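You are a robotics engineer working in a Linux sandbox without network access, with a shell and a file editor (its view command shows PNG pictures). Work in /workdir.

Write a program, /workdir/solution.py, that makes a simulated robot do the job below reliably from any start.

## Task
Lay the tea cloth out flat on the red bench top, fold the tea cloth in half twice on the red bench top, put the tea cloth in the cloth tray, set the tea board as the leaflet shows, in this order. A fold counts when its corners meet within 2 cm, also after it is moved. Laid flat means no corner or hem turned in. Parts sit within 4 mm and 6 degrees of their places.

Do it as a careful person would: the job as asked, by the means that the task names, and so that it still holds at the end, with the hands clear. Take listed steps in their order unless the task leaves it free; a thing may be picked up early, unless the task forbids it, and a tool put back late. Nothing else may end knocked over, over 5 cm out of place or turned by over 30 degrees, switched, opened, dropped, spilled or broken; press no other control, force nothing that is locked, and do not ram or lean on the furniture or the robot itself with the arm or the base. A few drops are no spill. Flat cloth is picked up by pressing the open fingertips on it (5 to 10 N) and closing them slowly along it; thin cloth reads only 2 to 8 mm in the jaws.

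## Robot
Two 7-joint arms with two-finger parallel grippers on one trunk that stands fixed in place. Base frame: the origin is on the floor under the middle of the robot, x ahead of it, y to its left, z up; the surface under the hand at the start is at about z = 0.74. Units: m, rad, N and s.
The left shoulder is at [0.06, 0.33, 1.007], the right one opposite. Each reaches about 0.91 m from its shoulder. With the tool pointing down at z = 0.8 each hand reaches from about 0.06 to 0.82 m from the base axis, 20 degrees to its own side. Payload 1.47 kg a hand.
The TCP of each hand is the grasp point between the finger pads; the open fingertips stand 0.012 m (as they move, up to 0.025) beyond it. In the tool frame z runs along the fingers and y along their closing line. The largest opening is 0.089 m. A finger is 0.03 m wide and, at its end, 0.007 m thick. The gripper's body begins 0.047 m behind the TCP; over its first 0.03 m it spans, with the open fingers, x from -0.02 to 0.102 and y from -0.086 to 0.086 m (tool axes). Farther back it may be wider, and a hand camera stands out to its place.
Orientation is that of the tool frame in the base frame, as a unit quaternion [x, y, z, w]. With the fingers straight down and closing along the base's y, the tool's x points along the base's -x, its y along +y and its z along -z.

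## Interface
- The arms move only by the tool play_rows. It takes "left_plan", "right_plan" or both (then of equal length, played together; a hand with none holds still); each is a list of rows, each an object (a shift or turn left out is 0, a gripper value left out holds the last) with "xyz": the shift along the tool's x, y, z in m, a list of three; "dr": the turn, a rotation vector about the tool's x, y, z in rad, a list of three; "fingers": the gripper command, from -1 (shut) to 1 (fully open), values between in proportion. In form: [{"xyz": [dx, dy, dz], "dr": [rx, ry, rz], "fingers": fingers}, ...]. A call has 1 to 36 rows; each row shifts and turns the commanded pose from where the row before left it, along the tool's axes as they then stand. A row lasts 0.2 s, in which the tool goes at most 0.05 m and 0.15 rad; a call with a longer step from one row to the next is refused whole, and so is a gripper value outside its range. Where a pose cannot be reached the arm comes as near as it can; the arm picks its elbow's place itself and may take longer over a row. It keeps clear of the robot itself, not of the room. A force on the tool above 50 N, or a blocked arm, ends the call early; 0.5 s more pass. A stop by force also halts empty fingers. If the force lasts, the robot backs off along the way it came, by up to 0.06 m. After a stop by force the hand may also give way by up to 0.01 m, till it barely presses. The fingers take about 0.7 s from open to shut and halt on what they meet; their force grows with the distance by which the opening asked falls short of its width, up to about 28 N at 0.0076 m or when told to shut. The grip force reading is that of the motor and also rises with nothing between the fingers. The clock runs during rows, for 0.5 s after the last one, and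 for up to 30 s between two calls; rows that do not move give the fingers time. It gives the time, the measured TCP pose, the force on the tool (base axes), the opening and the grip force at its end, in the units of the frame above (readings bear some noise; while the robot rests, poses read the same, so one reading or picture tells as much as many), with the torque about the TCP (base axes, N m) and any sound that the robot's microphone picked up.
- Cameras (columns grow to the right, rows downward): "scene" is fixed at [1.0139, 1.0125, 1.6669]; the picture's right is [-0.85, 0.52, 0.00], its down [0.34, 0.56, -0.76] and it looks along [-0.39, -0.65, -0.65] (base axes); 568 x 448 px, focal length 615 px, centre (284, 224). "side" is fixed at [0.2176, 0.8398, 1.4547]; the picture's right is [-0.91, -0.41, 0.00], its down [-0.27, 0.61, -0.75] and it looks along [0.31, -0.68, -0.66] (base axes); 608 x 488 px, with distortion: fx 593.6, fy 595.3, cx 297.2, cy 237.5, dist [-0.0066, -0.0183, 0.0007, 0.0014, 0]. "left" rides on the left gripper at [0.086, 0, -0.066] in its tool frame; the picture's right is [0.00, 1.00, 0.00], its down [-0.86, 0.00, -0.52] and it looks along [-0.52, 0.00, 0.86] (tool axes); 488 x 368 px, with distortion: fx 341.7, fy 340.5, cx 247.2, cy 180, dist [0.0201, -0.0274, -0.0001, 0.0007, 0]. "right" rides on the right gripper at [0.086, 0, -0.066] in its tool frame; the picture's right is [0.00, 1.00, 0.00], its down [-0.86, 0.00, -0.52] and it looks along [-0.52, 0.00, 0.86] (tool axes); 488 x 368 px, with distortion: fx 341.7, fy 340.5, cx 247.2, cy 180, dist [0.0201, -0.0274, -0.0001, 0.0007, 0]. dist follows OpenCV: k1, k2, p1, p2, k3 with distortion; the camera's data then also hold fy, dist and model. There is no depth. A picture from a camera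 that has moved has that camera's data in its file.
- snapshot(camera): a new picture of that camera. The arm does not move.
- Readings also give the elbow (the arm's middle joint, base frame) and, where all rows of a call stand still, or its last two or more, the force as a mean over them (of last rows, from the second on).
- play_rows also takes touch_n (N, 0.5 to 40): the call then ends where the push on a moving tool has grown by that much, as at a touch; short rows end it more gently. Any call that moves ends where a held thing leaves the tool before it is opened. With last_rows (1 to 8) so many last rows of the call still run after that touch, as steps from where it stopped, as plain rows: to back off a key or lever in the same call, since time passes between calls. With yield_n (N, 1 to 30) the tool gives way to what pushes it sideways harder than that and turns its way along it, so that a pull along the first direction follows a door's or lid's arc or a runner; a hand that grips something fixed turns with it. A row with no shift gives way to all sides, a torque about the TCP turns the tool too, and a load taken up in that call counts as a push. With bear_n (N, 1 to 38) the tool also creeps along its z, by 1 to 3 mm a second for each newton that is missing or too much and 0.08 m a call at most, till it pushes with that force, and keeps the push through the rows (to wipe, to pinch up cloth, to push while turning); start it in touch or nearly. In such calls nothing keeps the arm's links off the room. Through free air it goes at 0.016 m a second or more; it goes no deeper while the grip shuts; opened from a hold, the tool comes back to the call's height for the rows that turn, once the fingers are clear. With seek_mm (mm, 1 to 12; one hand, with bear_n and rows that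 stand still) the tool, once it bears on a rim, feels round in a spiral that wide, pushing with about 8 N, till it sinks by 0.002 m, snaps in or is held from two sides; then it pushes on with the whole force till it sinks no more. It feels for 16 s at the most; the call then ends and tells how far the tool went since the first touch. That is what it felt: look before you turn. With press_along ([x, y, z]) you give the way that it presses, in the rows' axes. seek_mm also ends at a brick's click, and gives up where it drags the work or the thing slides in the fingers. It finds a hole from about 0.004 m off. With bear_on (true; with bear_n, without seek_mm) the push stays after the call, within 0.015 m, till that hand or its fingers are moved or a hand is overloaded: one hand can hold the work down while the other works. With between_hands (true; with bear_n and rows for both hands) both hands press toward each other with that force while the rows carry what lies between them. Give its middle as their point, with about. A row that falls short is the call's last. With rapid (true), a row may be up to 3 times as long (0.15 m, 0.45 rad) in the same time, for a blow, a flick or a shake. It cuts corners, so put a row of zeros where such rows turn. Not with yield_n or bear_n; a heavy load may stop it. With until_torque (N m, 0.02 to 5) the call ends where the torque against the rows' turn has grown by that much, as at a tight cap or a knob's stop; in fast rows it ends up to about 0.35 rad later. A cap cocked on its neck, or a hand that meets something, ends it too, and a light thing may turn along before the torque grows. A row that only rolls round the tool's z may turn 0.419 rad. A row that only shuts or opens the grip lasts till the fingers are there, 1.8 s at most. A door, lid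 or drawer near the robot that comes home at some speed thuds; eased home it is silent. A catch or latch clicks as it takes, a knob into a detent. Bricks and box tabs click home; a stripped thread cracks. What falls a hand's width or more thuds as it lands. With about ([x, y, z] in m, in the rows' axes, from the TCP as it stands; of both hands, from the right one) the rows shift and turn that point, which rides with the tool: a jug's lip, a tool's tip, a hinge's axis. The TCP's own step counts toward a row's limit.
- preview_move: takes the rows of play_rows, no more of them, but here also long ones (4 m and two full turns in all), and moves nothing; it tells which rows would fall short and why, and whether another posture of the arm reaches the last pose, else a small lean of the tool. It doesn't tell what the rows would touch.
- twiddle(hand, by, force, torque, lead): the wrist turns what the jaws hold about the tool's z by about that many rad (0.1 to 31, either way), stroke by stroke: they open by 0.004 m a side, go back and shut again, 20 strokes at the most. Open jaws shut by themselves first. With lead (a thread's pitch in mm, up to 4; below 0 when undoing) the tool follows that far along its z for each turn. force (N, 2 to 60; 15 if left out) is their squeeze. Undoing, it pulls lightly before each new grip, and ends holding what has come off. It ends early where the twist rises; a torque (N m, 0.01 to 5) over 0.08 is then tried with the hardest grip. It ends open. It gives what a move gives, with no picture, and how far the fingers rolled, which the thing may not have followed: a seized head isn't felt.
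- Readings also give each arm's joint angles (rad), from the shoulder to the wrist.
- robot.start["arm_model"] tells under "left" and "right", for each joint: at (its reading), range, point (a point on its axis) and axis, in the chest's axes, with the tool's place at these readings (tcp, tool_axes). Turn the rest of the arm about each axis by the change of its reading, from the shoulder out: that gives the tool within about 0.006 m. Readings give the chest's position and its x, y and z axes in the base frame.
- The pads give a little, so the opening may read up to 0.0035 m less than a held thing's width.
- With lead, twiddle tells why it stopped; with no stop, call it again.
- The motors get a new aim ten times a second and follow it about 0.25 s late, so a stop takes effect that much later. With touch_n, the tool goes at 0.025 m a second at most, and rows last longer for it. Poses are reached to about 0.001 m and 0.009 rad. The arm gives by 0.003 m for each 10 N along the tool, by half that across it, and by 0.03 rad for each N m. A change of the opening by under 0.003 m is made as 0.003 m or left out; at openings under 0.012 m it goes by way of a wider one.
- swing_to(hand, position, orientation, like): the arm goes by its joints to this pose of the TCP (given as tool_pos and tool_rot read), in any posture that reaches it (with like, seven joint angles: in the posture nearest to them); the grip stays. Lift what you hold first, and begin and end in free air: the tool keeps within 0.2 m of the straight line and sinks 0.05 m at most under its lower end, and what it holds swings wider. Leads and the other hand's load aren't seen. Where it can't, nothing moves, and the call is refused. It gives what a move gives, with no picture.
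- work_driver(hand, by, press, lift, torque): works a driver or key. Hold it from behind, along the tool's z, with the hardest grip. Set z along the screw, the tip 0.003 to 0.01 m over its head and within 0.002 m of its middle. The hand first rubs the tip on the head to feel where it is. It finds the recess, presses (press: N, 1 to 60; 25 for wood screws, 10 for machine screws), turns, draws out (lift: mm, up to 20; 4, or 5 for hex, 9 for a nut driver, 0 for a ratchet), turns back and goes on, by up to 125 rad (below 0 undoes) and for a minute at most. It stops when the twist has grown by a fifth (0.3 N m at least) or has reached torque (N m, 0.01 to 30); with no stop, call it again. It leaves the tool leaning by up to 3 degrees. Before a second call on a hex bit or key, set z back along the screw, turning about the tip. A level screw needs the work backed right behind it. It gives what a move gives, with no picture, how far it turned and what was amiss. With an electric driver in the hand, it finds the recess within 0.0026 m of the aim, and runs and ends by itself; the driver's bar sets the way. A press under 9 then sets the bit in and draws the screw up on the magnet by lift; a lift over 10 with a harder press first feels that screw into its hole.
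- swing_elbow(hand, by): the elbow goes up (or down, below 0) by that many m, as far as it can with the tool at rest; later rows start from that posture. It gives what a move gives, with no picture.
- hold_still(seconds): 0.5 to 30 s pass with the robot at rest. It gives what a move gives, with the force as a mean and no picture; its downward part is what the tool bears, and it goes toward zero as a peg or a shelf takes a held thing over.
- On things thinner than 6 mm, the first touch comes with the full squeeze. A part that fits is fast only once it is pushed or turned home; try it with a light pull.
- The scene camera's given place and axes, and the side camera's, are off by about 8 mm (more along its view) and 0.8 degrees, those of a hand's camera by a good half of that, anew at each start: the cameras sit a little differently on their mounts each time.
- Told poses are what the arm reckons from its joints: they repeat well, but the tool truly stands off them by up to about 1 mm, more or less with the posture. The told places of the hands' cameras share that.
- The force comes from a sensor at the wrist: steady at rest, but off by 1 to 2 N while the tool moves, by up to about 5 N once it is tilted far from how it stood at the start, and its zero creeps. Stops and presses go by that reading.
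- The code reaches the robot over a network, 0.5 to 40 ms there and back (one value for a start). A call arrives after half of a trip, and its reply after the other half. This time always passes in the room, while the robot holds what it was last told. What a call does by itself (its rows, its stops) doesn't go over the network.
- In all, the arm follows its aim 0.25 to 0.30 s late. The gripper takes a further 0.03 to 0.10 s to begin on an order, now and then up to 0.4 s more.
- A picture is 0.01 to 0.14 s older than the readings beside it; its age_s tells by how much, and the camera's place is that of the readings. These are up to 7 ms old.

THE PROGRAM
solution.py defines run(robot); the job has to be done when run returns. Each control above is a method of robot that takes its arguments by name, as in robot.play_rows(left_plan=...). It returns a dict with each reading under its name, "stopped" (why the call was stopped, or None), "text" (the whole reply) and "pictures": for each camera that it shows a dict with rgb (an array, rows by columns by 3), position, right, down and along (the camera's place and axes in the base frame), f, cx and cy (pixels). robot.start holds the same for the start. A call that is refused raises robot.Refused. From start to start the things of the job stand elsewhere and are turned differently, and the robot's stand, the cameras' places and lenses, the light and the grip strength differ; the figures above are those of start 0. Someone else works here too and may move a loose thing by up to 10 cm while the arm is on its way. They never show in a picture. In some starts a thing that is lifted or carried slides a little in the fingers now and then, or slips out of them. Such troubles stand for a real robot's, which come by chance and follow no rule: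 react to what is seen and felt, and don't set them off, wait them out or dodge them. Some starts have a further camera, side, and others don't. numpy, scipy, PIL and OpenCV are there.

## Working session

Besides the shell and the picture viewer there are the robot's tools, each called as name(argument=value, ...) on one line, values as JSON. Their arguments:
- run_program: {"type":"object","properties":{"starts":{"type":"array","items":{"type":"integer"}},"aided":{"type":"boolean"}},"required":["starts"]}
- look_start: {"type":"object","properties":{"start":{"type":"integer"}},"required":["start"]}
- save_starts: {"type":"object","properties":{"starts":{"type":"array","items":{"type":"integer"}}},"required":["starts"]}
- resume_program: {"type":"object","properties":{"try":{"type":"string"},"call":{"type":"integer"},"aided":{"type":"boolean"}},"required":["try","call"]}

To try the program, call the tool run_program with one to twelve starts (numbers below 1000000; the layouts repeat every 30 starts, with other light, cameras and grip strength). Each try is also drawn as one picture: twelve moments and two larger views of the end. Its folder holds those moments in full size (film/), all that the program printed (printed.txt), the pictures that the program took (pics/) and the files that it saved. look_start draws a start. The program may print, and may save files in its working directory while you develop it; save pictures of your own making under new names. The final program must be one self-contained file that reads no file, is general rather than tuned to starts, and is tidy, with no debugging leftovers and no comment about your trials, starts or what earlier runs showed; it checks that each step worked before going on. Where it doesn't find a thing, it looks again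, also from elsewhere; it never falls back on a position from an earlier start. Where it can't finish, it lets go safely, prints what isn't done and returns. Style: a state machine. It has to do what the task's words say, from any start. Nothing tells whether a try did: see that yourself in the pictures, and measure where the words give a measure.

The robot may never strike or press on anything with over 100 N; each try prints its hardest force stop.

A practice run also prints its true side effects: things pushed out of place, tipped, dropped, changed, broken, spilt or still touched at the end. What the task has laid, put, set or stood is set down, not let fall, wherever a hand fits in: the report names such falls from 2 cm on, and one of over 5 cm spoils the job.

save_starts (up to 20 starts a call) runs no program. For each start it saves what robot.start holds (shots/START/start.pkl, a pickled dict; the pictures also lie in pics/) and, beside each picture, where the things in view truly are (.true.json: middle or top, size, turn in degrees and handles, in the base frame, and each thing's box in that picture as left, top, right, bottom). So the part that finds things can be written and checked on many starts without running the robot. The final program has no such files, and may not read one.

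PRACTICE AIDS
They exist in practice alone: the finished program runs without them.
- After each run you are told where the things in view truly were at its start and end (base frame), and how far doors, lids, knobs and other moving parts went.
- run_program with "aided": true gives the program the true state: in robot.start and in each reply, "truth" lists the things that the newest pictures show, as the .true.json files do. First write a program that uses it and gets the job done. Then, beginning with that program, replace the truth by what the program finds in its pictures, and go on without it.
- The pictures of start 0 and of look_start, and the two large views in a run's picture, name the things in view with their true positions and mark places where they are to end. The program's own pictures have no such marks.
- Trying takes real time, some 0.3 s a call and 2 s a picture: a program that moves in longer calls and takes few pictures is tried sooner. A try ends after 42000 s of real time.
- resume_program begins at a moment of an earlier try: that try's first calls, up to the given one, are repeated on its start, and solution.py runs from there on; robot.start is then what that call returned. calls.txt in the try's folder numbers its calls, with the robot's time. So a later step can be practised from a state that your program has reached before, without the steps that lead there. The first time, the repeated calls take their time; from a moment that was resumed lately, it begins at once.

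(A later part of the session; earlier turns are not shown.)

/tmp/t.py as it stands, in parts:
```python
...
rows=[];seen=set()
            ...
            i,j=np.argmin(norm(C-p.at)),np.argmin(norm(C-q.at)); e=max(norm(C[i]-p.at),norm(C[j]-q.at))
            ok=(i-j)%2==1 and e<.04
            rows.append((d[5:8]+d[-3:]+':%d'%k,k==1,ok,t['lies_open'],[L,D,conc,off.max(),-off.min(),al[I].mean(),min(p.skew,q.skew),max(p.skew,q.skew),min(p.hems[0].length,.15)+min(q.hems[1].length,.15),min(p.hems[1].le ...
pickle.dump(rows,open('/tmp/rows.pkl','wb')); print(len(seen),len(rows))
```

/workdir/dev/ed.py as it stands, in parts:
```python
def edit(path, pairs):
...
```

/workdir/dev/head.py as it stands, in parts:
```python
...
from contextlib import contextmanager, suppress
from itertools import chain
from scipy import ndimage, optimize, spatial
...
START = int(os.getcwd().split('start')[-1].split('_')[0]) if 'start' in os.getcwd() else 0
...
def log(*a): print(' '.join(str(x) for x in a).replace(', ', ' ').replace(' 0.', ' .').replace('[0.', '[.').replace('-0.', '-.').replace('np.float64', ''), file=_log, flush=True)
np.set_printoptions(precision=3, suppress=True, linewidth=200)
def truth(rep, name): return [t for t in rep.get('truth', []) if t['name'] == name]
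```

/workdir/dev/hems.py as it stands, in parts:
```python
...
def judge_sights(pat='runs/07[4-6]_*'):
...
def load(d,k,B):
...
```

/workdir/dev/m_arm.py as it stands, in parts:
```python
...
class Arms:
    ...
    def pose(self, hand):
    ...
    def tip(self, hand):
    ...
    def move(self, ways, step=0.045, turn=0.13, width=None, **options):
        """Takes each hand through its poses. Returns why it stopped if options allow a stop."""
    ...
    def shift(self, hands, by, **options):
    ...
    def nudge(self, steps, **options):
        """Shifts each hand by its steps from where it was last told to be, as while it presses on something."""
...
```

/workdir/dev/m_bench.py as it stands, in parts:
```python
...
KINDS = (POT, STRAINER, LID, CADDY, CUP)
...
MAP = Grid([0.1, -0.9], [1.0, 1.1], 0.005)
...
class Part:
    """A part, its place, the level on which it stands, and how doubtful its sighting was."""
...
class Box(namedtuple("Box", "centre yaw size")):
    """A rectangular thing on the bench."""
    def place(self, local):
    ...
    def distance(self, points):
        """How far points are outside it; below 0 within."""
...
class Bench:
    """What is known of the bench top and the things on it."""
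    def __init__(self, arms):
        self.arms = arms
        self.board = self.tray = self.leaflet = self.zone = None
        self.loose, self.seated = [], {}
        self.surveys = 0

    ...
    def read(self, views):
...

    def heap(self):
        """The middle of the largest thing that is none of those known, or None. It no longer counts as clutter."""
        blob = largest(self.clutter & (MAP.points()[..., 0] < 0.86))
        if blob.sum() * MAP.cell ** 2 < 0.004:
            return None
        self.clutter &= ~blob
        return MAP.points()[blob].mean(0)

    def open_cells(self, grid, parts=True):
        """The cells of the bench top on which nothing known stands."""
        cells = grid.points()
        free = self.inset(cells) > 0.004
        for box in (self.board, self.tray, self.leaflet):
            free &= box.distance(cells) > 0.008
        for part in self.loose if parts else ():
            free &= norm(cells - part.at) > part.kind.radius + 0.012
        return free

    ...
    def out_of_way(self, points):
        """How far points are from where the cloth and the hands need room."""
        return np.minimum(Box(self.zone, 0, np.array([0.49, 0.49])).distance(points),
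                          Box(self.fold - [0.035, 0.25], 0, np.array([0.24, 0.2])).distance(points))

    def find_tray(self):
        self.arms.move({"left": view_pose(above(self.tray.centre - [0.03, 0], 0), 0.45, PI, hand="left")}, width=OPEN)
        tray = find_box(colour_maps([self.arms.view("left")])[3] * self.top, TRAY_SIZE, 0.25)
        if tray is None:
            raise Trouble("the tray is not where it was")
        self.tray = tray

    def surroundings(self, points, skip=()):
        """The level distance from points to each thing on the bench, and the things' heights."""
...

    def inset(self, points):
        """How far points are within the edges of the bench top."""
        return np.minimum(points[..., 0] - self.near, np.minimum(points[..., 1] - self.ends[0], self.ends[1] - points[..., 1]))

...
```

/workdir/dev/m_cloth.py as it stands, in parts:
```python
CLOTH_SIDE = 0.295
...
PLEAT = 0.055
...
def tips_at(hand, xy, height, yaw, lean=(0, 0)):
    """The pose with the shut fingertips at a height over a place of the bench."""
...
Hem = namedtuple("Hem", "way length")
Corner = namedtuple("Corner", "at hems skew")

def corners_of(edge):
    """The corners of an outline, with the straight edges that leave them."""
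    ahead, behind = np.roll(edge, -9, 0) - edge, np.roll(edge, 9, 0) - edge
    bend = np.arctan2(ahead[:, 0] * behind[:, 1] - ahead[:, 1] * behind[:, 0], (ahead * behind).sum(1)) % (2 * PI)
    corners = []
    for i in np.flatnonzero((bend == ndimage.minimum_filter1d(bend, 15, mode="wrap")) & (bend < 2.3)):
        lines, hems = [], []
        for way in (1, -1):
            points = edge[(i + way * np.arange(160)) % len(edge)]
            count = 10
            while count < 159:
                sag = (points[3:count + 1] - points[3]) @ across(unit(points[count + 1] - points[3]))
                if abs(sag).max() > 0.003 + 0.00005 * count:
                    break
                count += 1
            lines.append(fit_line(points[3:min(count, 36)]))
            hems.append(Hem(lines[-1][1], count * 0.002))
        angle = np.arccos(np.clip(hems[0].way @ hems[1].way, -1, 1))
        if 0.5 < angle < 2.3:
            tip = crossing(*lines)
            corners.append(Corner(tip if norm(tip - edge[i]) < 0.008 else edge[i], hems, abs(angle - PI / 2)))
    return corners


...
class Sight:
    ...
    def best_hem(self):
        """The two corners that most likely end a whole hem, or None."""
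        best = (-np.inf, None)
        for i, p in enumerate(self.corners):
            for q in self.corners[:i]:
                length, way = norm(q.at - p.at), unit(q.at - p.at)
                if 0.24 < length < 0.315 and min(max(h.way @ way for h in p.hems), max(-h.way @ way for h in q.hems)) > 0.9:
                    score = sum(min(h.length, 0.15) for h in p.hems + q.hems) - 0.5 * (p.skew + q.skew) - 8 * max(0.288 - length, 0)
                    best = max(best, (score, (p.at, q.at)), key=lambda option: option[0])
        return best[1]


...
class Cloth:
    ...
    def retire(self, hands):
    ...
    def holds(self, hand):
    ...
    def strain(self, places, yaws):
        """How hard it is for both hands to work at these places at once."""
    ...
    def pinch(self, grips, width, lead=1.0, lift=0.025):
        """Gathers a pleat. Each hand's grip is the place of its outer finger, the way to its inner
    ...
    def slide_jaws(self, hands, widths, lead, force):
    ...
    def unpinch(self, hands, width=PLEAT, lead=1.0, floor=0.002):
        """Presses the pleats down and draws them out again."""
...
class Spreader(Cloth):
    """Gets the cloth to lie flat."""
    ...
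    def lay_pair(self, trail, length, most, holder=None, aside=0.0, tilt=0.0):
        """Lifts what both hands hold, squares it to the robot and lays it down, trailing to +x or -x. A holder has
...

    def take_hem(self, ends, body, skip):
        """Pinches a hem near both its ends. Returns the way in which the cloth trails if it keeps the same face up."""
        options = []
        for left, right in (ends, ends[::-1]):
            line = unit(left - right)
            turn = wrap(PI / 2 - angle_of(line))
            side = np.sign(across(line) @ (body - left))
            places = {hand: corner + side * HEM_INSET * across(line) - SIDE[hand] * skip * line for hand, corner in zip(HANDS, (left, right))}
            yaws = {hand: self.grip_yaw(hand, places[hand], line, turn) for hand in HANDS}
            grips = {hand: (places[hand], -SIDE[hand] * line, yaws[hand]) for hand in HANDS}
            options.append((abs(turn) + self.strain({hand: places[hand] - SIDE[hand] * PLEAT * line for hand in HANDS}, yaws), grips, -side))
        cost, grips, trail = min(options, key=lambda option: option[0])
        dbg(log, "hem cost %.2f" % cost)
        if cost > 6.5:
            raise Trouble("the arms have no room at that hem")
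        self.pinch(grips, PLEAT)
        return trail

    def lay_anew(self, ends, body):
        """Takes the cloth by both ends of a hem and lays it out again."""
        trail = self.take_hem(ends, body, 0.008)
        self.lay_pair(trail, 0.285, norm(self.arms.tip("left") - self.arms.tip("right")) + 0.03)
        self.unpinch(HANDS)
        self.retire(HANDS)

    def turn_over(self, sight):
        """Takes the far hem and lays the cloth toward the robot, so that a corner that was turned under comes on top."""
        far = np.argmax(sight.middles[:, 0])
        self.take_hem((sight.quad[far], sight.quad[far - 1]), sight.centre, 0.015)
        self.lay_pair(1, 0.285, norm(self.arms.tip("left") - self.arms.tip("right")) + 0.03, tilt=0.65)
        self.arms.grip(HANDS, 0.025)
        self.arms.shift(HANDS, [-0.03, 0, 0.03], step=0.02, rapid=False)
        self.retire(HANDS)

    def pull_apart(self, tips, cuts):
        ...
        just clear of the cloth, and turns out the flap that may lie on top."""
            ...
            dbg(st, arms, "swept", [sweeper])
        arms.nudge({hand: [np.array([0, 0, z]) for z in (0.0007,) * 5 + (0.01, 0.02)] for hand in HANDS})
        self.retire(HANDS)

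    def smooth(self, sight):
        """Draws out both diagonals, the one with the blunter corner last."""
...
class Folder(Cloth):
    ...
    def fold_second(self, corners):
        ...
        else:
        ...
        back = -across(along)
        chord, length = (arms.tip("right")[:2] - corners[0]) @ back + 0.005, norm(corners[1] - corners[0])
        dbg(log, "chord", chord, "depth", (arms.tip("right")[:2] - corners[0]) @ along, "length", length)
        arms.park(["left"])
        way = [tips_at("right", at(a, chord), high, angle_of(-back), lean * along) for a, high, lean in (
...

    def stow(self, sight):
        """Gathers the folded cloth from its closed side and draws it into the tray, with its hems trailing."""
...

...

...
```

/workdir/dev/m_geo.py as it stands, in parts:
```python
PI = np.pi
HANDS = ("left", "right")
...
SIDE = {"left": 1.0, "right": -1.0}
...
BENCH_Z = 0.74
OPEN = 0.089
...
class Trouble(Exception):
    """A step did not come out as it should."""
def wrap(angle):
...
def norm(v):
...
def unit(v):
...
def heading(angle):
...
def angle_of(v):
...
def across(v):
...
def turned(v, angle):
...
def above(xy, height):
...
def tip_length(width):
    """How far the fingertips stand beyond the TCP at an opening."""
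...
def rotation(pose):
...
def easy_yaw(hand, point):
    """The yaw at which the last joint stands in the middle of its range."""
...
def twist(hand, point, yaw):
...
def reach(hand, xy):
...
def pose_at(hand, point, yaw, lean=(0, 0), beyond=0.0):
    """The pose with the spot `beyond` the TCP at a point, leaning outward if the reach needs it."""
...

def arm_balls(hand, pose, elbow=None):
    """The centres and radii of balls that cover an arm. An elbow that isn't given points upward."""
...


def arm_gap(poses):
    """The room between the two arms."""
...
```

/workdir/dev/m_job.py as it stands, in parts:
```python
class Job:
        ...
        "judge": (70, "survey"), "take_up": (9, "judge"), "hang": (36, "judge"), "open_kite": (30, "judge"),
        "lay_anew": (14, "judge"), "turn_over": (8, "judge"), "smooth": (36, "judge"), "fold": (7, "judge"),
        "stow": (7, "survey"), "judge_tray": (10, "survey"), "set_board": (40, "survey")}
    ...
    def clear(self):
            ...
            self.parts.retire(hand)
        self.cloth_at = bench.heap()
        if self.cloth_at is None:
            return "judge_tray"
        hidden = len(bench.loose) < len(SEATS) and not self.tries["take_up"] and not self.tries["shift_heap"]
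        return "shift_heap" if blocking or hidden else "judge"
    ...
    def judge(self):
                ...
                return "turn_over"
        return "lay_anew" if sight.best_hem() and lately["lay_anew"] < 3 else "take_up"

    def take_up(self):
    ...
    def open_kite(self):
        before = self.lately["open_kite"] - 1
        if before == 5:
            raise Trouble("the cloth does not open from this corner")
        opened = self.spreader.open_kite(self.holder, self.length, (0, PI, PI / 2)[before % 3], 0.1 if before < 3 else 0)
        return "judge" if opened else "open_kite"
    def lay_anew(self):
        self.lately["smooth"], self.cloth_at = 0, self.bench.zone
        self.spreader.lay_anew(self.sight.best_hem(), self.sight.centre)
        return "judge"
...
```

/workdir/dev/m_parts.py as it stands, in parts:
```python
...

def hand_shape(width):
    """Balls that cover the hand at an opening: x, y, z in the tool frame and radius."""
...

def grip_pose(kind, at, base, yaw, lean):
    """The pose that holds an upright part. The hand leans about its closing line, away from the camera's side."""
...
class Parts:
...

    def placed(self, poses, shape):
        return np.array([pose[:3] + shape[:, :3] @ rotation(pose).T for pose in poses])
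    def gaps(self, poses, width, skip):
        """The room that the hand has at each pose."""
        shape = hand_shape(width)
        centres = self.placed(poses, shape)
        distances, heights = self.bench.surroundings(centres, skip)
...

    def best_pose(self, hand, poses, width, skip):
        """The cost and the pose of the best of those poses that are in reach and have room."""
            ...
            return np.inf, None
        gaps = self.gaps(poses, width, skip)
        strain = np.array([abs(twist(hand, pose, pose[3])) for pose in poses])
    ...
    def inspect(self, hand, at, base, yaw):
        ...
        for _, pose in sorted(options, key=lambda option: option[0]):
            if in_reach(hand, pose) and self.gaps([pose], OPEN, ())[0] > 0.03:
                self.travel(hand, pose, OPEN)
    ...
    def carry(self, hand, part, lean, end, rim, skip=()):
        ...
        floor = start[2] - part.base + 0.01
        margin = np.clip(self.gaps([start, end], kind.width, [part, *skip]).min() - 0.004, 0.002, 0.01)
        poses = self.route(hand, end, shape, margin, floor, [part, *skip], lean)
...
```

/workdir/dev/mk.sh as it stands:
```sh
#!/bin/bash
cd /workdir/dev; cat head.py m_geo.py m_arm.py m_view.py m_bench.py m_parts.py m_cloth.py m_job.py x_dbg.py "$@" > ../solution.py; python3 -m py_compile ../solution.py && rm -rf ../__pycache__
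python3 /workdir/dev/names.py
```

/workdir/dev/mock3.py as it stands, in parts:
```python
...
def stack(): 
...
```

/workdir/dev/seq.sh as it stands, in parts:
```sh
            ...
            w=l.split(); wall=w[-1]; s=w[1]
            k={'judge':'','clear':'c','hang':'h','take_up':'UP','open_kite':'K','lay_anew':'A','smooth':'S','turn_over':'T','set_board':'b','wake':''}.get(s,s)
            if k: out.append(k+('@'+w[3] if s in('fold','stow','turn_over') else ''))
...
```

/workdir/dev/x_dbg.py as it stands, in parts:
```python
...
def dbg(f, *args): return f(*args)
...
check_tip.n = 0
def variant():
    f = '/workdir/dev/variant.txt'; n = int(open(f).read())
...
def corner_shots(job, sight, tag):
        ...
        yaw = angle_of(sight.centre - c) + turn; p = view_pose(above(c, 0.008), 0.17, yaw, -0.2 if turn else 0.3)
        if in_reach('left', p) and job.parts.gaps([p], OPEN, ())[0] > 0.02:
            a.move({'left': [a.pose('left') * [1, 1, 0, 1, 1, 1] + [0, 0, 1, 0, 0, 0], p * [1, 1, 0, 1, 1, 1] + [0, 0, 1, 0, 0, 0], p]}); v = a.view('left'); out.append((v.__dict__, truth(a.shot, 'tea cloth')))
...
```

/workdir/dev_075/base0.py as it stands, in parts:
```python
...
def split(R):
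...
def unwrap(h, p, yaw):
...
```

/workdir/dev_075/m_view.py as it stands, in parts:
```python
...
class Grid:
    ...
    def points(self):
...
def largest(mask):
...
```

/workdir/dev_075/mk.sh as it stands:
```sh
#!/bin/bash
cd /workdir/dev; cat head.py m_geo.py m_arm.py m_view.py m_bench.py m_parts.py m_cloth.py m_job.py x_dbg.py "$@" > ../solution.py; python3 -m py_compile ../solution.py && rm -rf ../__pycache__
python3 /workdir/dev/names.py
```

View /workdir/view/a.png

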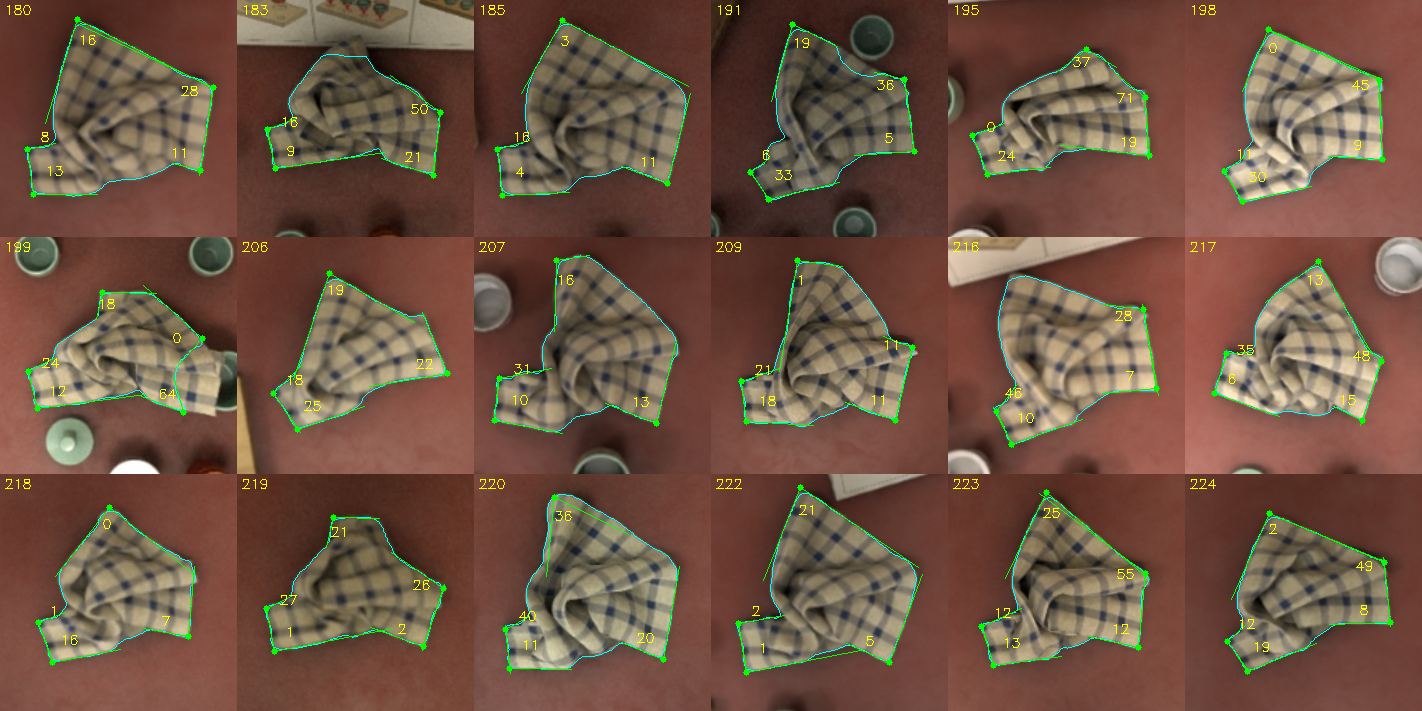

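```bash
cd /workdir; python3 - <<'Q'
s=open('/tmp/t.py').read()
s=s.replace("            ok=(i-j)","            dT=np.angle(T[I[8:-8:4]][1:]/T[I[8:-8:4]][:-1])\n            ok=(i-j)").replace("al[(b+np.arange(4,22))%n].mean()]","al[(b+np.arange(4,22))%n].mean(),dT.clip(0).sum(),-dT.clip(None,0).sum(),p.skew+q.skew,min(L,.3),max(L-.3,0)]")
open('/tmp/t.py','w').write(s)
Q
python3 /tmp/t.py; cat > /tmp/u.py <<'Q'
import pickle,numpy as np,itertools
from scipy import optimize,special
np.set_printoptions(precision=2,suppress=True,linewidth=170)
R=pickle.load(open('/tmp/rows.pkl','rb')); X=np.array([r[4] for r in R]); y=np.array([r[2] for r in R]); ids=np.array([r[0] for r in R]); first=np.array([r[1] for r in R])
N='L D conc in out align skmin skmax along other alignother convex concave skews Lc over'.split()
G=[np.flatnonzero(ids==i) for i in sorted(set(ids))]; G=[g for g in G if y[g].any()]
def fit(use):
    Z=X[:,use]; s=Z.std(0); Zn=Z/s
    def f(w):
        sc=Zn@w; return sum((2 if first[g[0]] else 1)*(special.logsumexp(sc[g])-special.logsumexp(sc[g[y[g]]])) for g in G)+.3*(w**2).sum()
    r=optimize.minimize(f,np.zeros(len(use))); sc=Zn@r.x
    return round(r.fun,1),[N[u] for u in use],r.x/s,[(int(sum(y[g[np.argmax(sc[g])]] for g in G if first[g[0]]==k)),int(sum(first[g[0]]==k for g in G))) for k in (1,0)]
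use=[]
for _ in range(7):
    b=min((fit(use+[u])+(u,) for u in range(len(N)) if u not in use),key=lambda r:r[0]); use.append(b[-1]); print(*b[:-1])
print(*fit([14,15,11,12,13])); print(*fit([14,15,11,12,13,5]))
Q
python3 /tmp/u.py
```

```text
85 445
56.1 ['in'] [147.19] [(12, 17), (33, 45)]
50.4 ['in', 'skmax'] [164.61  -5.24] [(13, 17), (35, 45)]
48.2 ['in', 'skmax', 'align'] [172.89  -5.37   7.59] [(13, 17), (34, 45)]
47.2 ['in', 'skmax', 'align', 'L'] [163.03  -5.03   5.99  -7.43] [(13, 17), (34, 45)]
45.7 ['in', 'skmax', 'align', 'L', 'along'] [164.87  -6.01   6.21  -9.73  -8.75] [(13, 17), (35, 45)]
44.7 ['in', 'skmax', 'align', 'L', 'along', 'conc'] [167.77  -6.1    6.17 -16.31  -8.08 100.85] [(13, 17), (35, 45)]
44.2 ['in', 'skmax', 'align', 'L', 'along', 'conc', 'convex'] [151.64  -6.3    6.37 -11.84  -9.31 139.    -0.51] [(13, 17), (34, 45)]
49.7 ['Lc', 'over', 'convex', 'concave', 'skews'] [  3.91 -44.7   -2.21   2.72  -3.81] [(13, 17), (34, 45)]
49.6 ['Lc', 'over', 'convex', 'concave', 'skews', 'align'] [  3.88 -44.64  -2.2    2.72  -3.77   1.14] [(13, 17), (34, 45)]
```

```bash
cd /workdir; python3 - <<'Q'
import sys,re; sys.path.insert(0,'dev'); from ed import edit
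p=open('dev/m_parts.py').read()
shape=p[p.index('def hand_shape'):p.index('def grip_pose')]
edit('m_parts.py',[(shape,''),
(("    def placed(self, poses, shape):","    def best_pose"),""),
("gaps = self.gaps(poses, width, skip)","gaps = self.bench.gaps(poses, width, skip)"),
("centres = self.placed(poses, shape)","centres = placed(poses, shape)"),
("self.gaps([pose], OPEN, ())[0]","self.bench.gaps([pose], OPEN)[0]"),
("np.clip(self.gaps([start","np.clip(self.bench.gaps([start"),
])
edit('m_geo.py',[("def arm_balls(",shape+'''def placed(poses, shape):
    return np.array([pose[:3] + shape[:, :3] @ rotation(pose).T for pose in poses])


def arm_balls(''')])
edit('x_dbg.py',[("job.parts.gaps([p], OPEN, ())","job.bench.gaps([p], OPEN)")])
edit('m_bench.py',[
("    def inset(self, points):",'''    def gaps(self, poses, width, skip=()):
        """The room that a hand has at each pose."""
        shape = hand_shape(width)
        centres = placed(poses, shape)
        distances, heights = self.surroundings(centres, skip)
        return (np.hypot(np.maximum(distances, 0), np.maximum(centres[..., 2:] - BENCH_Z - heights, 0)).min(-1) - shape[:, 3]).min(-1)

    def inset(self, points):'''),
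(("\n    def heap(self):","    def open_cells"),'''        self.heap = largest(self.clutter & (cells[..., 0] < 0.86))

    def heap_middle(self):
        """The middle of the largest thing that is none of those known, or None."""
        return MAP.points()[self.heap].mean(0) if self.heap.sum() * MAP.cell ** 2 > 0.004 else None

'''),
(("        return np.minimum(Box(self.zone, 0","    def find_tray"),'''        heap = self.zone if self.heap_middle() is None else self.heap_middle()
        boxes = (Box(self.zone, 0, np.array([0.49, 0.49])), Box(self.fold - [0.035, 0.25], 0, np.array([0.24, 0.2])),
                 Box((heap + self.zone) / 2, angle_of(heap - self.zone), np.array([norm(heap - self.zone), 0.28])))
        return np.min([box.distance(points) for box in boxes], axis=0)

'''),
("self.board = self.tray = self.leaflet = self.zone = None","self.board = self.tray = self.leaflet = self.zone = self.heap = None"),
])
edit('m_job.py',[
("""        self.cloth_at = bench.heap()
        if self.cloth_at is None:
            return "judge_tray"
""","""        self.cloth_at = bench.heap_middle()
        if self.cloth_at is None:
            return "judge_tray"
        bench.clutter &= ~bench.heap
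"""),
("""        return "lay_anew" if sight.best_hem() and lately["lay_anew"] < 3 else "take_up"
""","""        hem = sight.best_hem()
        if hem and lately["lay_anew"] < 3 and self.spreader.hem_grips(hem, sight.centre, 0.008)[0] < 2.5:
            return "lay_anew"
        return "draw_hem" if lately["draw_hem"] < 4 else "take_up"

    def draw_hem(self):
        if not self.spreader.draw_hem(self.sight):
            return "take_up"
        self.cloth_at = self.bench.zone
        return "judge"
"""),
('''"lay_anew": (14, "judge"),''','''"draw_hem": (24, "judge"), "lay_anew": (14, "judge"),'''),
("""        if before == 5:""","""        if before == 3:"""),
("""(0, PI, PI / 2)[before % 3], 0.1 if before < 3 else 0)""","""PI * (before % 2), 0.1 if before < 2 else 0)"""),
])
edit('m_cloth.py',[
('Corner = namedtuple("Corner", "at hems skew")','Corner = namedtuple("Corner", "at hems skew index")'),
("hems, abs(angle - PI / 2)))","hems, abs(angle - PI / 2), i))"),
("""(score, (p.at, q.at)), key=lambda option: option[0])
        return best[1]
""","""(score, (p, q)), key=lambda option: option[0])
        return best[1]

    def corner_pairs(self):
        \"\"\"Pairs of corners that a slack hem may join, the likelier ones first.\"\"\"
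        pairs = []
        for p, q in permutations(self.corners, 2):
            path = np.roll(self.edge, -p.index, 0)[:(q.index - p.index) % len(self.edge) + 1]
            if len(path) < 165 and norm(q.at - p.at) > 0.11:
                sag = (path - p.at) @ across(unit(q.at - p.at))
                pairs.append((max(p.skew, q.skew) - 30 * sag.max(), (p, q)))
        return [pair for _, pair in sorted(pairs, key=lambda option: option[0])]
"""),
(("    def take_hem(self, ends, body, skip):","        options = []"),'''    def draw_ways(self, left, right, body):
        """The cost and each hand's poses for drawing two corners apart and square to the robot, in the work place."""
        left, right = (corner.at + 0.02 * unit(corner.hems[0].way + corner.hems[1].way) for corner in (left, right))
        middle, turn = (left + right) / 2, wrap(PI / 2 - angle_of(left - right))
        end = self.bench.zone + [0.11 * np.sign(across(left - right) @ (body - middle)), 0]
        shares = np.linspace(0, 1, 7)
        spans = np.maximum(np.interp(shares, [0, 0.4, 1], [0, 0.24, 0.275]), norm(left - right))

        def way(hand, offset):
            poses = []
            for share, span in zip(shares, spans):
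                inward = -SIDE[hand] * turned(unit(left - right), share * turn)
                spot, yaw = middle + share * (end - middle) - inward * span / 2, angle_of(inward) + offset
                lean = tips_at(hand, spot, 0, yaw, 0.3 * inward)[4:]
                poses.append(tips_at(hand, spot + 0.008 * unit(lean), 0.003, yaw, lean))
            twists = np.unwrap([twist(hand, pose, pose[3]) for pose in poses])
            return (0.3 * abs(offset) + 10 * max(abs(twists).max() - 2.6, 0) + 5 * max(norm(poses[0][4:]) - 0.5, 0)
                    + 400 * max(0.012 - self.bench.gaps(poses, 0.014).min(), 0)), np.array(poses)

        costs, ways = zip(*[min((way(hand, offset) for offset in np.linspace(-1.5, 1.5, 7)), key=lambda option: option[0]) for hand in HANDS])
        gap = min(arm_gap(dict(zip(HANDS, poses))) for poses in zip(*ways))
        return sum(costs) + 0.5 * abs(turn) + 300 * max(-gap, 0), dict(zip(HANDS, ways))

    def draw_hem(self, sight):
        """Presses on two corners and draws the hem between them straight. Returns whether it had room for that."""
        arms = self.arms
        pairs = [sight.best_hem()] if sight.best_hem() else sight.corner_pairs()[:3]
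        pairs = dbg(pick_pairs, self, sight, pairs)
        for pair in pairs:
            cost, ways = min((self.draw_ways(*ends, sight.centre) for ends in (pair, pair[::-1])), key=lambda option: option[0])
            dbg(log, "draw cost %.2f" % cost, pair[0].at, pair[1].at, ways["left"][0], ways["right"][0])
            if cost < 5:
                break
        else:
            return False
        arms.move({hand: [way[0] + [0, 0, z, 0, 0, 0] for z in (0.14, 0.035)] for hand, way in ways.items()}, width=0.014)
        for hand in HANDS:
            arms.shift([hand], [0, 0, -0.048], step=0.005, touch_n=3)
        dbg(st, arms, "pressed")
        if max(arms.tip(hand)[2] for hand in HANDS) > BENCH_Z + 0.025:
            raise Trouble("something hard lies under the cloth")
        arms.move({hand: way + [0, 0, arms.pose(hand)[2] - way[0, 2], 0, 0, 0] for hand, way in ways.items()}, step=0.015, bear_n=5)
        dbg(st, arms, "drawn")
        self.lift_off()
        return True

    def lift_off(self):
        """Takes both hands off the cloth, slowly at first."""
        self.arms.nudge({hand: [np.array([0, 0, z]) for z in (0.0007,) * 5 + (0.01, 0.02)] for hand in HANDS})
        self.retire(HANDS)

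    def hem_grips(self, ends, body, skip):
        """How hard it is to pinch a hem near both its ends, the grips for that, and
        the way in which the cloth trails if it keeps the same face up."""
'''),
(("            options.append((abs(turn) + self.strain({hand: places[hand] - SIDE","        self.lay_pair(trail, 0.285"),'''            options.append((0.5 * abs(turn) + self.strain({hand: places[hand] - SIDE[hand] * PLEAT * line for hand in HANDS}, yaws), grips, -side))
        dbg(log, "hem cost %.2f" % min(o[0] for o in options))
        return min(options, key=lambda option: option[0])

    def lay_anew(self, ends, body):
        """Takes the cloth by both ends of a hem and lays it out again."""
        _, grips, trail = self.hem_grips(ends, body, 0.008)
        self.pinch(grips, PLEAT)
'''),
("        self.take_hem((sight.quad[far], sight.quad[far - 1]), sight.centre, 0.015)\n","        self.pinch(self.hem_grips((sight.quad[far], sight.quad[far - 1]), sight.centre, 0.015)[1], PLEAT)\n"),
("""        arms.nudge({hand: [np.array([0, 0, z]) for z in (0.0007,) * 5 + (0.01, 0.02)] for hand in HANDS})
        self.retire(HANDS)

    def smooth""","""        self.lift_off()

    def smooth"""),
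# second fold: depth slope
("""        chord, length = (arms.tip("right")[:2] - corners[0]) @ back + 0.005, norm(corners[1] - corners[0])
        dbg(log, "chord", chord, "depth", (arms.tip("right")[:2] - corners[0]) @ along, "length", length)
""","""        depth, chord = np.array([along, back]) @ (arms.tip("right")[:2] - corners[0]) + [0, 0.005]
        length = norm(corners[1] - corners[0]) + 0.45 * np.clip(0.033 - depth, -0.01, 0.025)
        dbg(log, "chord %.3f depth %.3f length %.3f" % (chord, depth, norm(corners[1] - corners[0])))
"""),
(("    def stow(self, sight):",None),'''    def squeeze_edge(self, edge, way, yaw):
        """Takes all layers at an edge, with one finger on them and the other on the bench. Returns how far in it holds."""
        arms = self.arms
        for depth in (0.043, 0.05):
            width = depth + 0.008
            middle = edge + way * (depth - width / 2)
            arms.move({"left": [pose_at("left", above(middle, z), yaw, 0.1 * way, tip_length(width)) for z in (0.08, 0.035)]}, width=width)
            arms.shift(["left"], [0, 0, BENCH_Z - 0.008 - arms.tip("left")[2]], step=0.005, touch_n=3)
            self.inward["left"] = rotation(arms.pose("left")).T @ np.r_[way, 0]
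            self.slide_jaws(["left"], np.r_[np.arange(width, 0.0125, -0.004), 0], 1, 7)
            dbg(st, arms, "shut", ["left"])
            arms.shift(["left"], [0, 0, 0.025], step=0.0125)
            dbg(st, arms, "edge", ["left"])
            if 0.0028 < arms.width("left") < 0.013:
                return depth
            self.unpinch(["left"], width, 1, 0.004)
        raise Trouble("the grip does not hold all layers")

    def stow(self, sight):
        """Takes the folded cloth by the edge of its first fold and draws it into the tray, with its hems trailing."""
        arms, bench, tray = self.arms, self.bench, self.bench.tray
        centre, edge = sight.quad.mean(0), sight.middles[np.argmax(sight.middles[:, 0])]
        way = unit(sight.middles[np.argmin(sight.middles[:, 0])] - edge)

        def effort(option):
            yaw, turn = option
            trail = turned(way, turn)
            first = twist("left", centre, yaw)
            last = first + turn + easy_yaw("left", centre) - easy_yaw("left", tray.centre)
            poses = [tips_at("left", tray.centre + far * trail, high, yaw + turn, 0.1 * trail) for far, high in ((-0.04, 0.01), (0.13, 0.11))]
            distances, heights = bench.surroundings(tray.centre + 0.15 * trail)
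            return (0.3 * abs(turn) + 0.1 * heading(yaw)[1] + 10 * max(abs(first) - 2.4, abs(last) - 2.4, 0)
                    + 10 * abs(poses[0][4:] @ trail - 0.1) + 3 * norm(poses[0][4:]) + 2 * norm(poses[1][4:])
                    + 50 * max(0.09 - distances[heights > 0.04].min(), 0) + 20 * max(0.08 - bench.inset(tray.centre + 0.15 * trail), 0))

        yaw, turn = min(((angle_of(way) + side * PI / 2, wrap(tray.yaw + k * PI / 2 - angle_of(way))) for side in (-1, 1) for k in range(4)), key=effort)
        arms.move({"left": tips_at("left", edge, 0.14, yaw)})
        depth = self.squeeze_edge(edge, way, yaw)
        goal, trail, length = tray.centre + turned(edge + (depth - 0.007) * way - centre, turn), turned(way, turn), CLOTH_SIDE / 2 - depth
        lean = tips_at("left", goal - 0.02 * trail, 0, yaw + turn, 0.1 * trail)[4:]
        dbg(log, "stow yaw %.2f turn %.2f" % (yaw, turn), "lean", lean, "trail", trail)
        track = ((length + 0.07, length + 0.08), (length + 0.06, length + 0.005), (length + 0.005, length),
                 (0.66 * length + 0.01, 0.75 * length), (0.24 * length + 0.008, 0.4 * length), (0.06 * length, 0.025), (0, 0.014))
        arms.move({"left": [tips_at("left", arms.tip("left"), length + 0.08, yaw)]
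                   + [tips_at("left", goal + far * trail, high, yaw + turn, lean) for far, high in track]}, step=0.025)
        dbg(st, arms, "in tray", ["left"])
        self.unpinch(["left"], depth + 0.004, 1, 0.009)
'''),
("        for left, right in (ends, ends[::-1]):\n            line = unit(left - right)","        for left, right in (ends, ends[::-1]):\n            line = unit(left - right)"),
])
edit('m_job.py',[
("self.spreader.hem_grips(hem, sight.centre, 0.008)[0]","self.spreader.hem_grips([corner.at for corner in hem], sight.centre, 0.008)[0]"),
("self.spreader.lay_anew(self.sight.best_hem(), self.sight.centre)","self.spreader.lay_anew([corner.at for corner in self.sight.best_hem()], self.sight.centre)"),
])
edit('head.py',[("import chain","import chain, permutations")])
edit('x_dbg.py',[("def variant():",'''def pick_pairs(self, sight, pairs):
    t = truth(self.arms.shot, 'tea cloth') if hasattr(self.arms, 'shot') else None
    if not t: return pairs
    C = np.array(t[0]['own_corners'])[:, :2]
    if FIRST_PAIR and not pick_pairs.__dict__.get('n'):
        pick_pairs.n = 1; want = FIRST_PAIR[START % len(FIRST_PAIR)]
        pair = [min(sight.corners, key=lambda c: norm(c.at - C[k])) for k in want]
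        if all(norm(c.at - C[k]) < 0.035 for c, k in zip(pair, want)): pairs = [tuple(pair)] + pairs
    log('pairs', [['%d/%d' % (np.argmin(norm(C - c.at)), 1000 * norm(C - c.at).min()) for c in p] for p in pairs])
    return pairs
FIRST_PAIR = None
def variant():''')])
Q
cat > dev/e30.py <<'Q'
STOP_AT, RESUME, CAP, CORNER_SHOTS = (), {}, 1000, False
FIRST_PAIR = [(2, 3), (3, 0)]
Q
sed -i "s/'smooth':'S',/'smooth':'S','draw_hem':'D',/" dev/seq.sh
dev/mk.sh e30.py; cat dev/mock3.py | head -50; python3 dev/mock3.py -q 107 120 121 123 2>&1 | tail -12
cat > /tmp/t2.py <<'Q'
exec(open('/workdir/dev/hems.py').read())
for d,k,B in judge_sights():
    if k!=1: continue
    v,G,s,t=load(d,k,B)
    if not t: continue
    b=Bench(None); b.__dict__.update({k:(Box(*x[1:]) if isinstance(x,tuple) and x[0]=='Box' else x) for k,x in B.items()})
    b.loose=[Part([k for k in KINDS if k.name==x[1]][0],*x[2:]) for x in B['loose']]; b.seated={}; b.clutter&=MAP.points()[...,0]>.86
    S=Spreader(None,b); C=np.array(t['own_corners'])[:,:2]; out=[]
    for want in ((2,3),(3,0)):
        pair=[min(s.corners,key=lambda c:norm(c.at-C[k])) for k in want]
        if all(norm(c.at-C[k])<.035 for c,k in zip(pair,want)):
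            cost,ways=min((S.draw_ways(*e,s.centre) for e in (pair,pair[::-1])),key=lambda o:o[0])
            out.append('%s %.1f gap %.3f things %.3f'%(want,cost,arm_gap({h:ways[h][0] for h in HANDS}),min(b.gaps(w,.014).min() for w in ways.values())))
    print(d[-3:],*out,sep=' | ')
Q
python3 /tmp/t2.py
```

```text
"""kinematic mock of the whole job with real survey data and a drawn cloth: catches exceptions, hand gaps and reach"""
import sys,pickle,os,time,inspect; sys.path.insert(0,'/workdir'); sys.path.insert(0,'/workdir/dev')
os.makedirs('/tmp/mock',exist_ok=True)
import numpy as np,cv2
start=pickle.load(open('/workdir/shots/0/start.pkl','rb')); os.chdir('/tmp/mock')
import solution as S
from scipy.spatial.transform import Rotation as Rot
QUIET='-q' in sys.argv
L0=S.log
if QUIET: S.log=lambda *a: L0(*a) if str(a[0]).startswith(('TROUBLE','stow','zone','Trace','SHORT')) or 'Error' in str(a[0]) else None
def load(path):
    D,T=pickle.load(open(path,'rb')); out=[]
    for tag,h,d,p,tr in D:
        v=S.View.__new__(S.View); v.__dict__.update(d); v.tag=tag; out.append(v)
    return out,T
def stack(): 
    f=sys._getframe(); n=[]
    while f: n.append(f.f_code.co_name); f=f.f_back
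    return n
class Robot:
    class Refused(Exception): pass
    def __init__(s): s.start=dict(start); s.r=dict(s.start); s.r['left_joint angles']=s.r['right_joint angles']=[0]*7; s.n=0; s.told=set(); s.hangs=0; s.judged=0
    def rep(s,**k): s.n+=1; return dict(s.r,stopped=None,text='',**k)
    def warn(s,tag,*a):
        key=(tag,[n for n in stack() if n not in ('stack','warn','play_rows','play2','nudge','call','play','move','shift')][0])
        if key not in s.told: s.told.add(key); print('  ',*key,*a)
    def play_rows(s,left_plan=None,right_plan=None,**o):
        assert not(left_plan and right_plan) or len(left_plan)==len(right_plan)
        part='take' in stack()
        if 'lower' in stack() and o.get('touch_n') and abs(np.sum([r['xyz'] for r in left_plan or right_plan],0)[2])>.015:
            h='left' if left_plan else 'right'; s.play2(left_plan,right_plan,part); s.r[h+'_tool_pos']=s.r[h+'_tool_pos']+[0,0,.025]; return dict(s.rep(),stopped='touch')
        return s.play2(left_plan,right_plan,part)
    def play2(s,left_plan,right_plan,part):
        for i in range(len(left_plan or right_plan)):
            assert i<36
            for h,P in(('left',left_plan),('right',right_plan)):
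                if not P: continue
                r=P[i]; R=Rot.from_quat(s.r[h+'_tool_rot']); assert S.norm(r.get('xyz',[0]))<=.0501 and S.norm(r.get('dr',[0]))<=.1501,r
                s.r[h+'_tool_pos']=np.array(s.r[h+'_tool_pos'])+R.apply(r.get('xyz',[0,0,0]))
                s.r[h+'_tool_rot']=(R*Rot.from_rotvec(r.get('dr',[0,0,0]))).as_quat()
                if 'fingers' in r:
                    w=(r['fingers']+1)/2*.089; s.r[h+'_width']=w if w>0 else s.r[h+'_width']-.021 if part else .0024
            a=S.Arms(s); a.last=s.r; g=S.arm_gap({h:a.pose(h) for h in S.HANDS})
            if g<0.0: s.warn('GAP',round(g,3),a.pose('left'),a.pose('right'))
            for h in S.HANDS:
                p=a.pose(h); d=S.wrist_distance(h,p)
                if d>.655 or d<.15: s.warn('REACH '+h,round(d,3),p)
                if abs(S.twist(h,p,p[3]))>2.8: s.warn('TWIST '+h,round(S.twist(h,p,p[3]),2),p)
                b=Robot.job.bench
                if b.zone is not None and not part and p[2]<1.0 and not {'carry','let_go','lower','seat','take_up'}&set(stack()):
judge: the cloth is not in view
TROUBLE the cloth is not in view [.503 .27  1.169] [ .4   -.455  1.08 ] call 694
judge: the cloth is not in view
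TROUBLE the cloth is not in view [.503 .27  1.169] [ .4   -.455  1.08 ] call 721
judge: the cloth is not in view
TROUBLE the cloth is not in view [.503 .27  1.169] [ .4   -.455  1.08 ] call 748
judge: the cloth is not in view
TROUBLE the cloth is not in view [.503 .27  1.169] [ .4   -.455  1.08 ] call 775
judge: the cloth is not in view
TROUBLE the cloth is not in view [.503 .27  1.169] [ .4   -.455  1.08 ] call 802
Not done: put the cloth in the tray, set the tea board
123 calls 608 time 858 cpu 14 Counter({'clear': 28, 'judge': 24, 'survey': 21, 'wake': 1, 'draw_hem': 1, 'lay_anew': 1, 'smooth': 1, 'fold': 1, 'stow': 1})
180 | (2, 3) 0.9 gap 0.092 things 0.013 | (3, 0) 1.4 gap 0.031 things 0.022
183
185 | (2, 3) 0.9 gap 0.075 things 0.026 | (3, 0) 7.3 gap 0.062 things 0.013
191 | (2, 3) 7.9 gap 0.091 things -0.006 | (3, 0) 22.5 gap -0.008 things -0.008
195 | (2, 3) 6.4 gap 0.021 things -0.002 | (3, 0) 2.0 gap 0.005 things 0.015
198 | (2, 3) 1.5 gap 0.082 things 0.010 | (3, 0) 4.2 gap 0.040 things 0.005
199 | (2, 3) 16.6 gap 0.048 things -0.009 | (3, 0) 5.6 gap 0.024 things 0.003
206 | (2, 3) 0.5 gap 0.070 things 0.017 | (3, 0) 0.9 gap 0.052 things 0.016
207 | (2, 3) 7.7 gap 0.073 things -0.005 | (3, 0) 11.6 gap 0.065 things -0.012
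209 | (2, 3) 1.1 gap 0.076 things 0.013 | (3, 0) 1.2 gap 0.042 things 0.022
216
217 | (2, 3) 20.4 gap 0.064 things -0.012 | (3, 0) 30.7 gap 0.085 things -0.041
218 | (2, 3) 0.9 gap 0.048 things 0.013 | (3, 0) 0.8 gap 0.059 things 0.022
219 | (2, 3) 1.1 gap 0.044 things 0.014 | (3, 0) 1.2 gap 0.027 things 0.013
220 | (2, 3) 0.8 gap 0.103 things 0.057 | (3, 0) 0.9 gap 0.072 things 0.021
222 | (2, 3) 22.7 gap 0.045 things -0.043 | (3, 0) 20.2 gap 0.079 things -0.012
223 | (2, 3) 0.8 gap 0.079 things 0.013 | (3, 0) 5.5 gap 0.070 things 0.025
224 | (2, 3) 0.8 gap 0.069 things 0.012 | (3, 0) 1.4 gap 0.020 things 0.021
227 | (2, 3) 4.7 gap 0.050 things 0.011 | (3, 0) 2.1 gap 0.074 things 0.009
230
```

```bash
cd /workdir; python3 - <<'Q'
import sys,re; sys.path.insert(0,'dev'); from ed import edit
edit('mock3.py',[("if part else .0024","if part else .004 if 'squeeze_edge' in stack() else .0024")])
edit('m_cloth.py',[
("    def draw_ways(self, left, right, body):",'''    def drag(self, ways, width):
        """Presses each hand on the cloth at the first of its poses, and takes it through the others."""
        arms = self.arms
        arms.move({hand: [way[0] + [0, 0, z, 0, 0, 0] for z in (0.14, 0.05)] for hand, way in ways.items()}, width=width)
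        for hand in ways:
            arms.shift([hand], [0, 0, -0.063], step=0.005, touch_n=3)
        dbg(st, arms, "pressed", list(ways))
        if max(arms.tip(hand)[2] for hand in ways) > BENCH_Z + 0.025:
            raise Trouble("something hard lies under the cloth")
        arms.move({hand: way + np.array([0, 0, arms.pose(hand)[2] - way[0][2], 0, 0, 0]) for hand, way in ways.items()}, step=0.015, bear_n=5)
        dbg(st, arms, "drawn", list(ways))
        self.lift_off(list(ways))

    def lift_off(self, hands):
        """Takes hands off the cloth, slowly at first."""
        self.arms.nudge({hand: [np.array([0, 0, z]) for z in (0.0007,) * 5 + (0.01, 0.02)] for hand in hands})
        self.retire(hands)

    def slide_heap(self, sight):
        """Slides the cloth as it lies to the work place. Returns whether the way was free."""
        by = self.bench.zone - sight.centre
        place = sight.core[np.argmax(sight.core @ by)]
        hand = "left" if reach("left", place) < max(reach("right", place), 0.62) else "right"
        way = [tips_at(hand, place + share * by, 0.003, PI) for share in np.linspace(0, 1, 7)]
        dbg(log, "slide", by, self.bench.gaps(way, 0.03).min())
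        if self.bench.gaps(way, 0.03).min() < 0.015:
            return False
        self.drag({hand: way}, 0.03)
        return True

    def draw_ways(self, left, right, body):'''),
(("        arms = self.arms\n        pairs = [sight.best_hem()]","    def hem_grips"),'''        pairs = [sight.best_hem()] if sight.best_hem() else sight.corner_pairs()[:3]
        pairs = dbg(pick_pairs, self, sight, pairs)
        for pair in pairs:
            cost, ways = min((self.draw_ways(*ends, sight.centre) for ends in (pair, pair[::-1])), key=lambda option: option[0])
            dbg(log, "draw cost %.2f" % cost)
            if cost < 5:
                self.drag(ways, 0.014)
                return True
        return False

'''),
("        self.lift_off()\n\n    def smooth","        self.lift_off(HANDS)\n\n    def smooth"),
])
edit('m_job.py',[
("""        return "draw_hem" if lately["draw_hem"] < 4 else "take_up"
""","""        if norm(sight.centre - self.bench.zone) > 0.08 and not lately["slide_heap"] and not lately["draw_hem"]:
            return "slide_heap"
        return "draw_hem" if lately["draw_hem"] < 4 else "take_up"

    def slide_heap(self):
        if not self.spreader.slide_heap(self.sight):
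            return "draw_hem"
        self.cloth_at = self.bench.zone
        return "judge"
"""),
('''"draw_hem": (24, "judge"), ''','''"slide_heap": (10, "judge"), "draw_hem": (24, "judge"), '''),
])
Q
sed -i "s/'draw_hem':'D',/'draw_hem':'D','slide_heap':'sl',/" dev/seq.sh
dev/mk.sh e30.py; python3 dev/mock3.py -q 107 120 121 123 2>&1 | cut -c1-220| tail -32
```

```text
== 107
zone [.525 .   ] near .325 far .76 parts 8
stow yaw 4.71 turn -1.17 lean [-.029  .092] trail [-.391  .921]
107 calls 481 time 779 cpu 14 Counter({'set_board': 15, 'clear': 5, 'judge': 4, 'wake': 1, 'slide_heap': 1, 'lay_anew': 1, 'smooth': 1, 'fold': 1, 'stow': 1, 'judge_tray': 1, 'survey': 1})
== 120
zone [.525 .   ] near .325 far .82 parts 8
stow yaw 4.71 turn .23 lean [-.097 -.022] trail [-.974 -.225]
120 calls 518 time 832 cpu 14 Counter({'set_board': 16, 'clear': 6, 'judge': 4, 'wake': 1, 'slide_heap': 1, 'lay_anew': 1, 'smooth': 1, 'fold': 1, 'stow': 1, 'judge_tray': 1, 'survey': 1})
== 121
zone [.48 .  ] near .275 far .8 parts 8
stow yaw 4.71 turn -.09 lean [-.072  .021] trail [-.996  .087]
121 calls 439 time 705 cpu 14 Counter({'set_board': 11, 'clear': 8, 'judge': 4, 'wake': 1, 'slide_heap': 1, 'lay_anew': 1, 'smooth': 1, 'fold': 1, 'stow': 1, 'judge_tray': 1, 'survey': 1})
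== 123
zone [ .47  -.195] near .27 far 1.0 parts 8
   HIT left drag -0.001 height 0.062 [ 0.491  0.267  0.753 -3.071 -0.    -0.3  ]
stow yaw 4.71 turn -1.38 lean [-.019  .098] trail [-.191  .982]
123 calls 426 time 716 cpu 13 Counter({'set_board': 10, 'clear': 8, 'judge': 4, 'wake': 1, 'slide_heap': 1, 'draw_hem': 1, 'lay_anew': 1, 'smooth': 1, 'fold': 1, 'stow': 1, 'judge_tray': 1, 'survey': 1})
```

```bash
cd /workdir; sed -i 's/+ 400 \* max(0.012 - self.bench.gaps/+ 1000 * max(0.012 - self.bench.gaps/' dev/m_cloth.py; cat > dev/e30.py <<'Q'
STOP_AT, RESUME, CAP, CORNER_SHOTS = (), {}, 1100, False
FIRST_PAIR = [(2, 3), (2, 3), (3, 0), (3, 0)]
Q
dev/mk.sh e30.py
```

```text
(no output)
```

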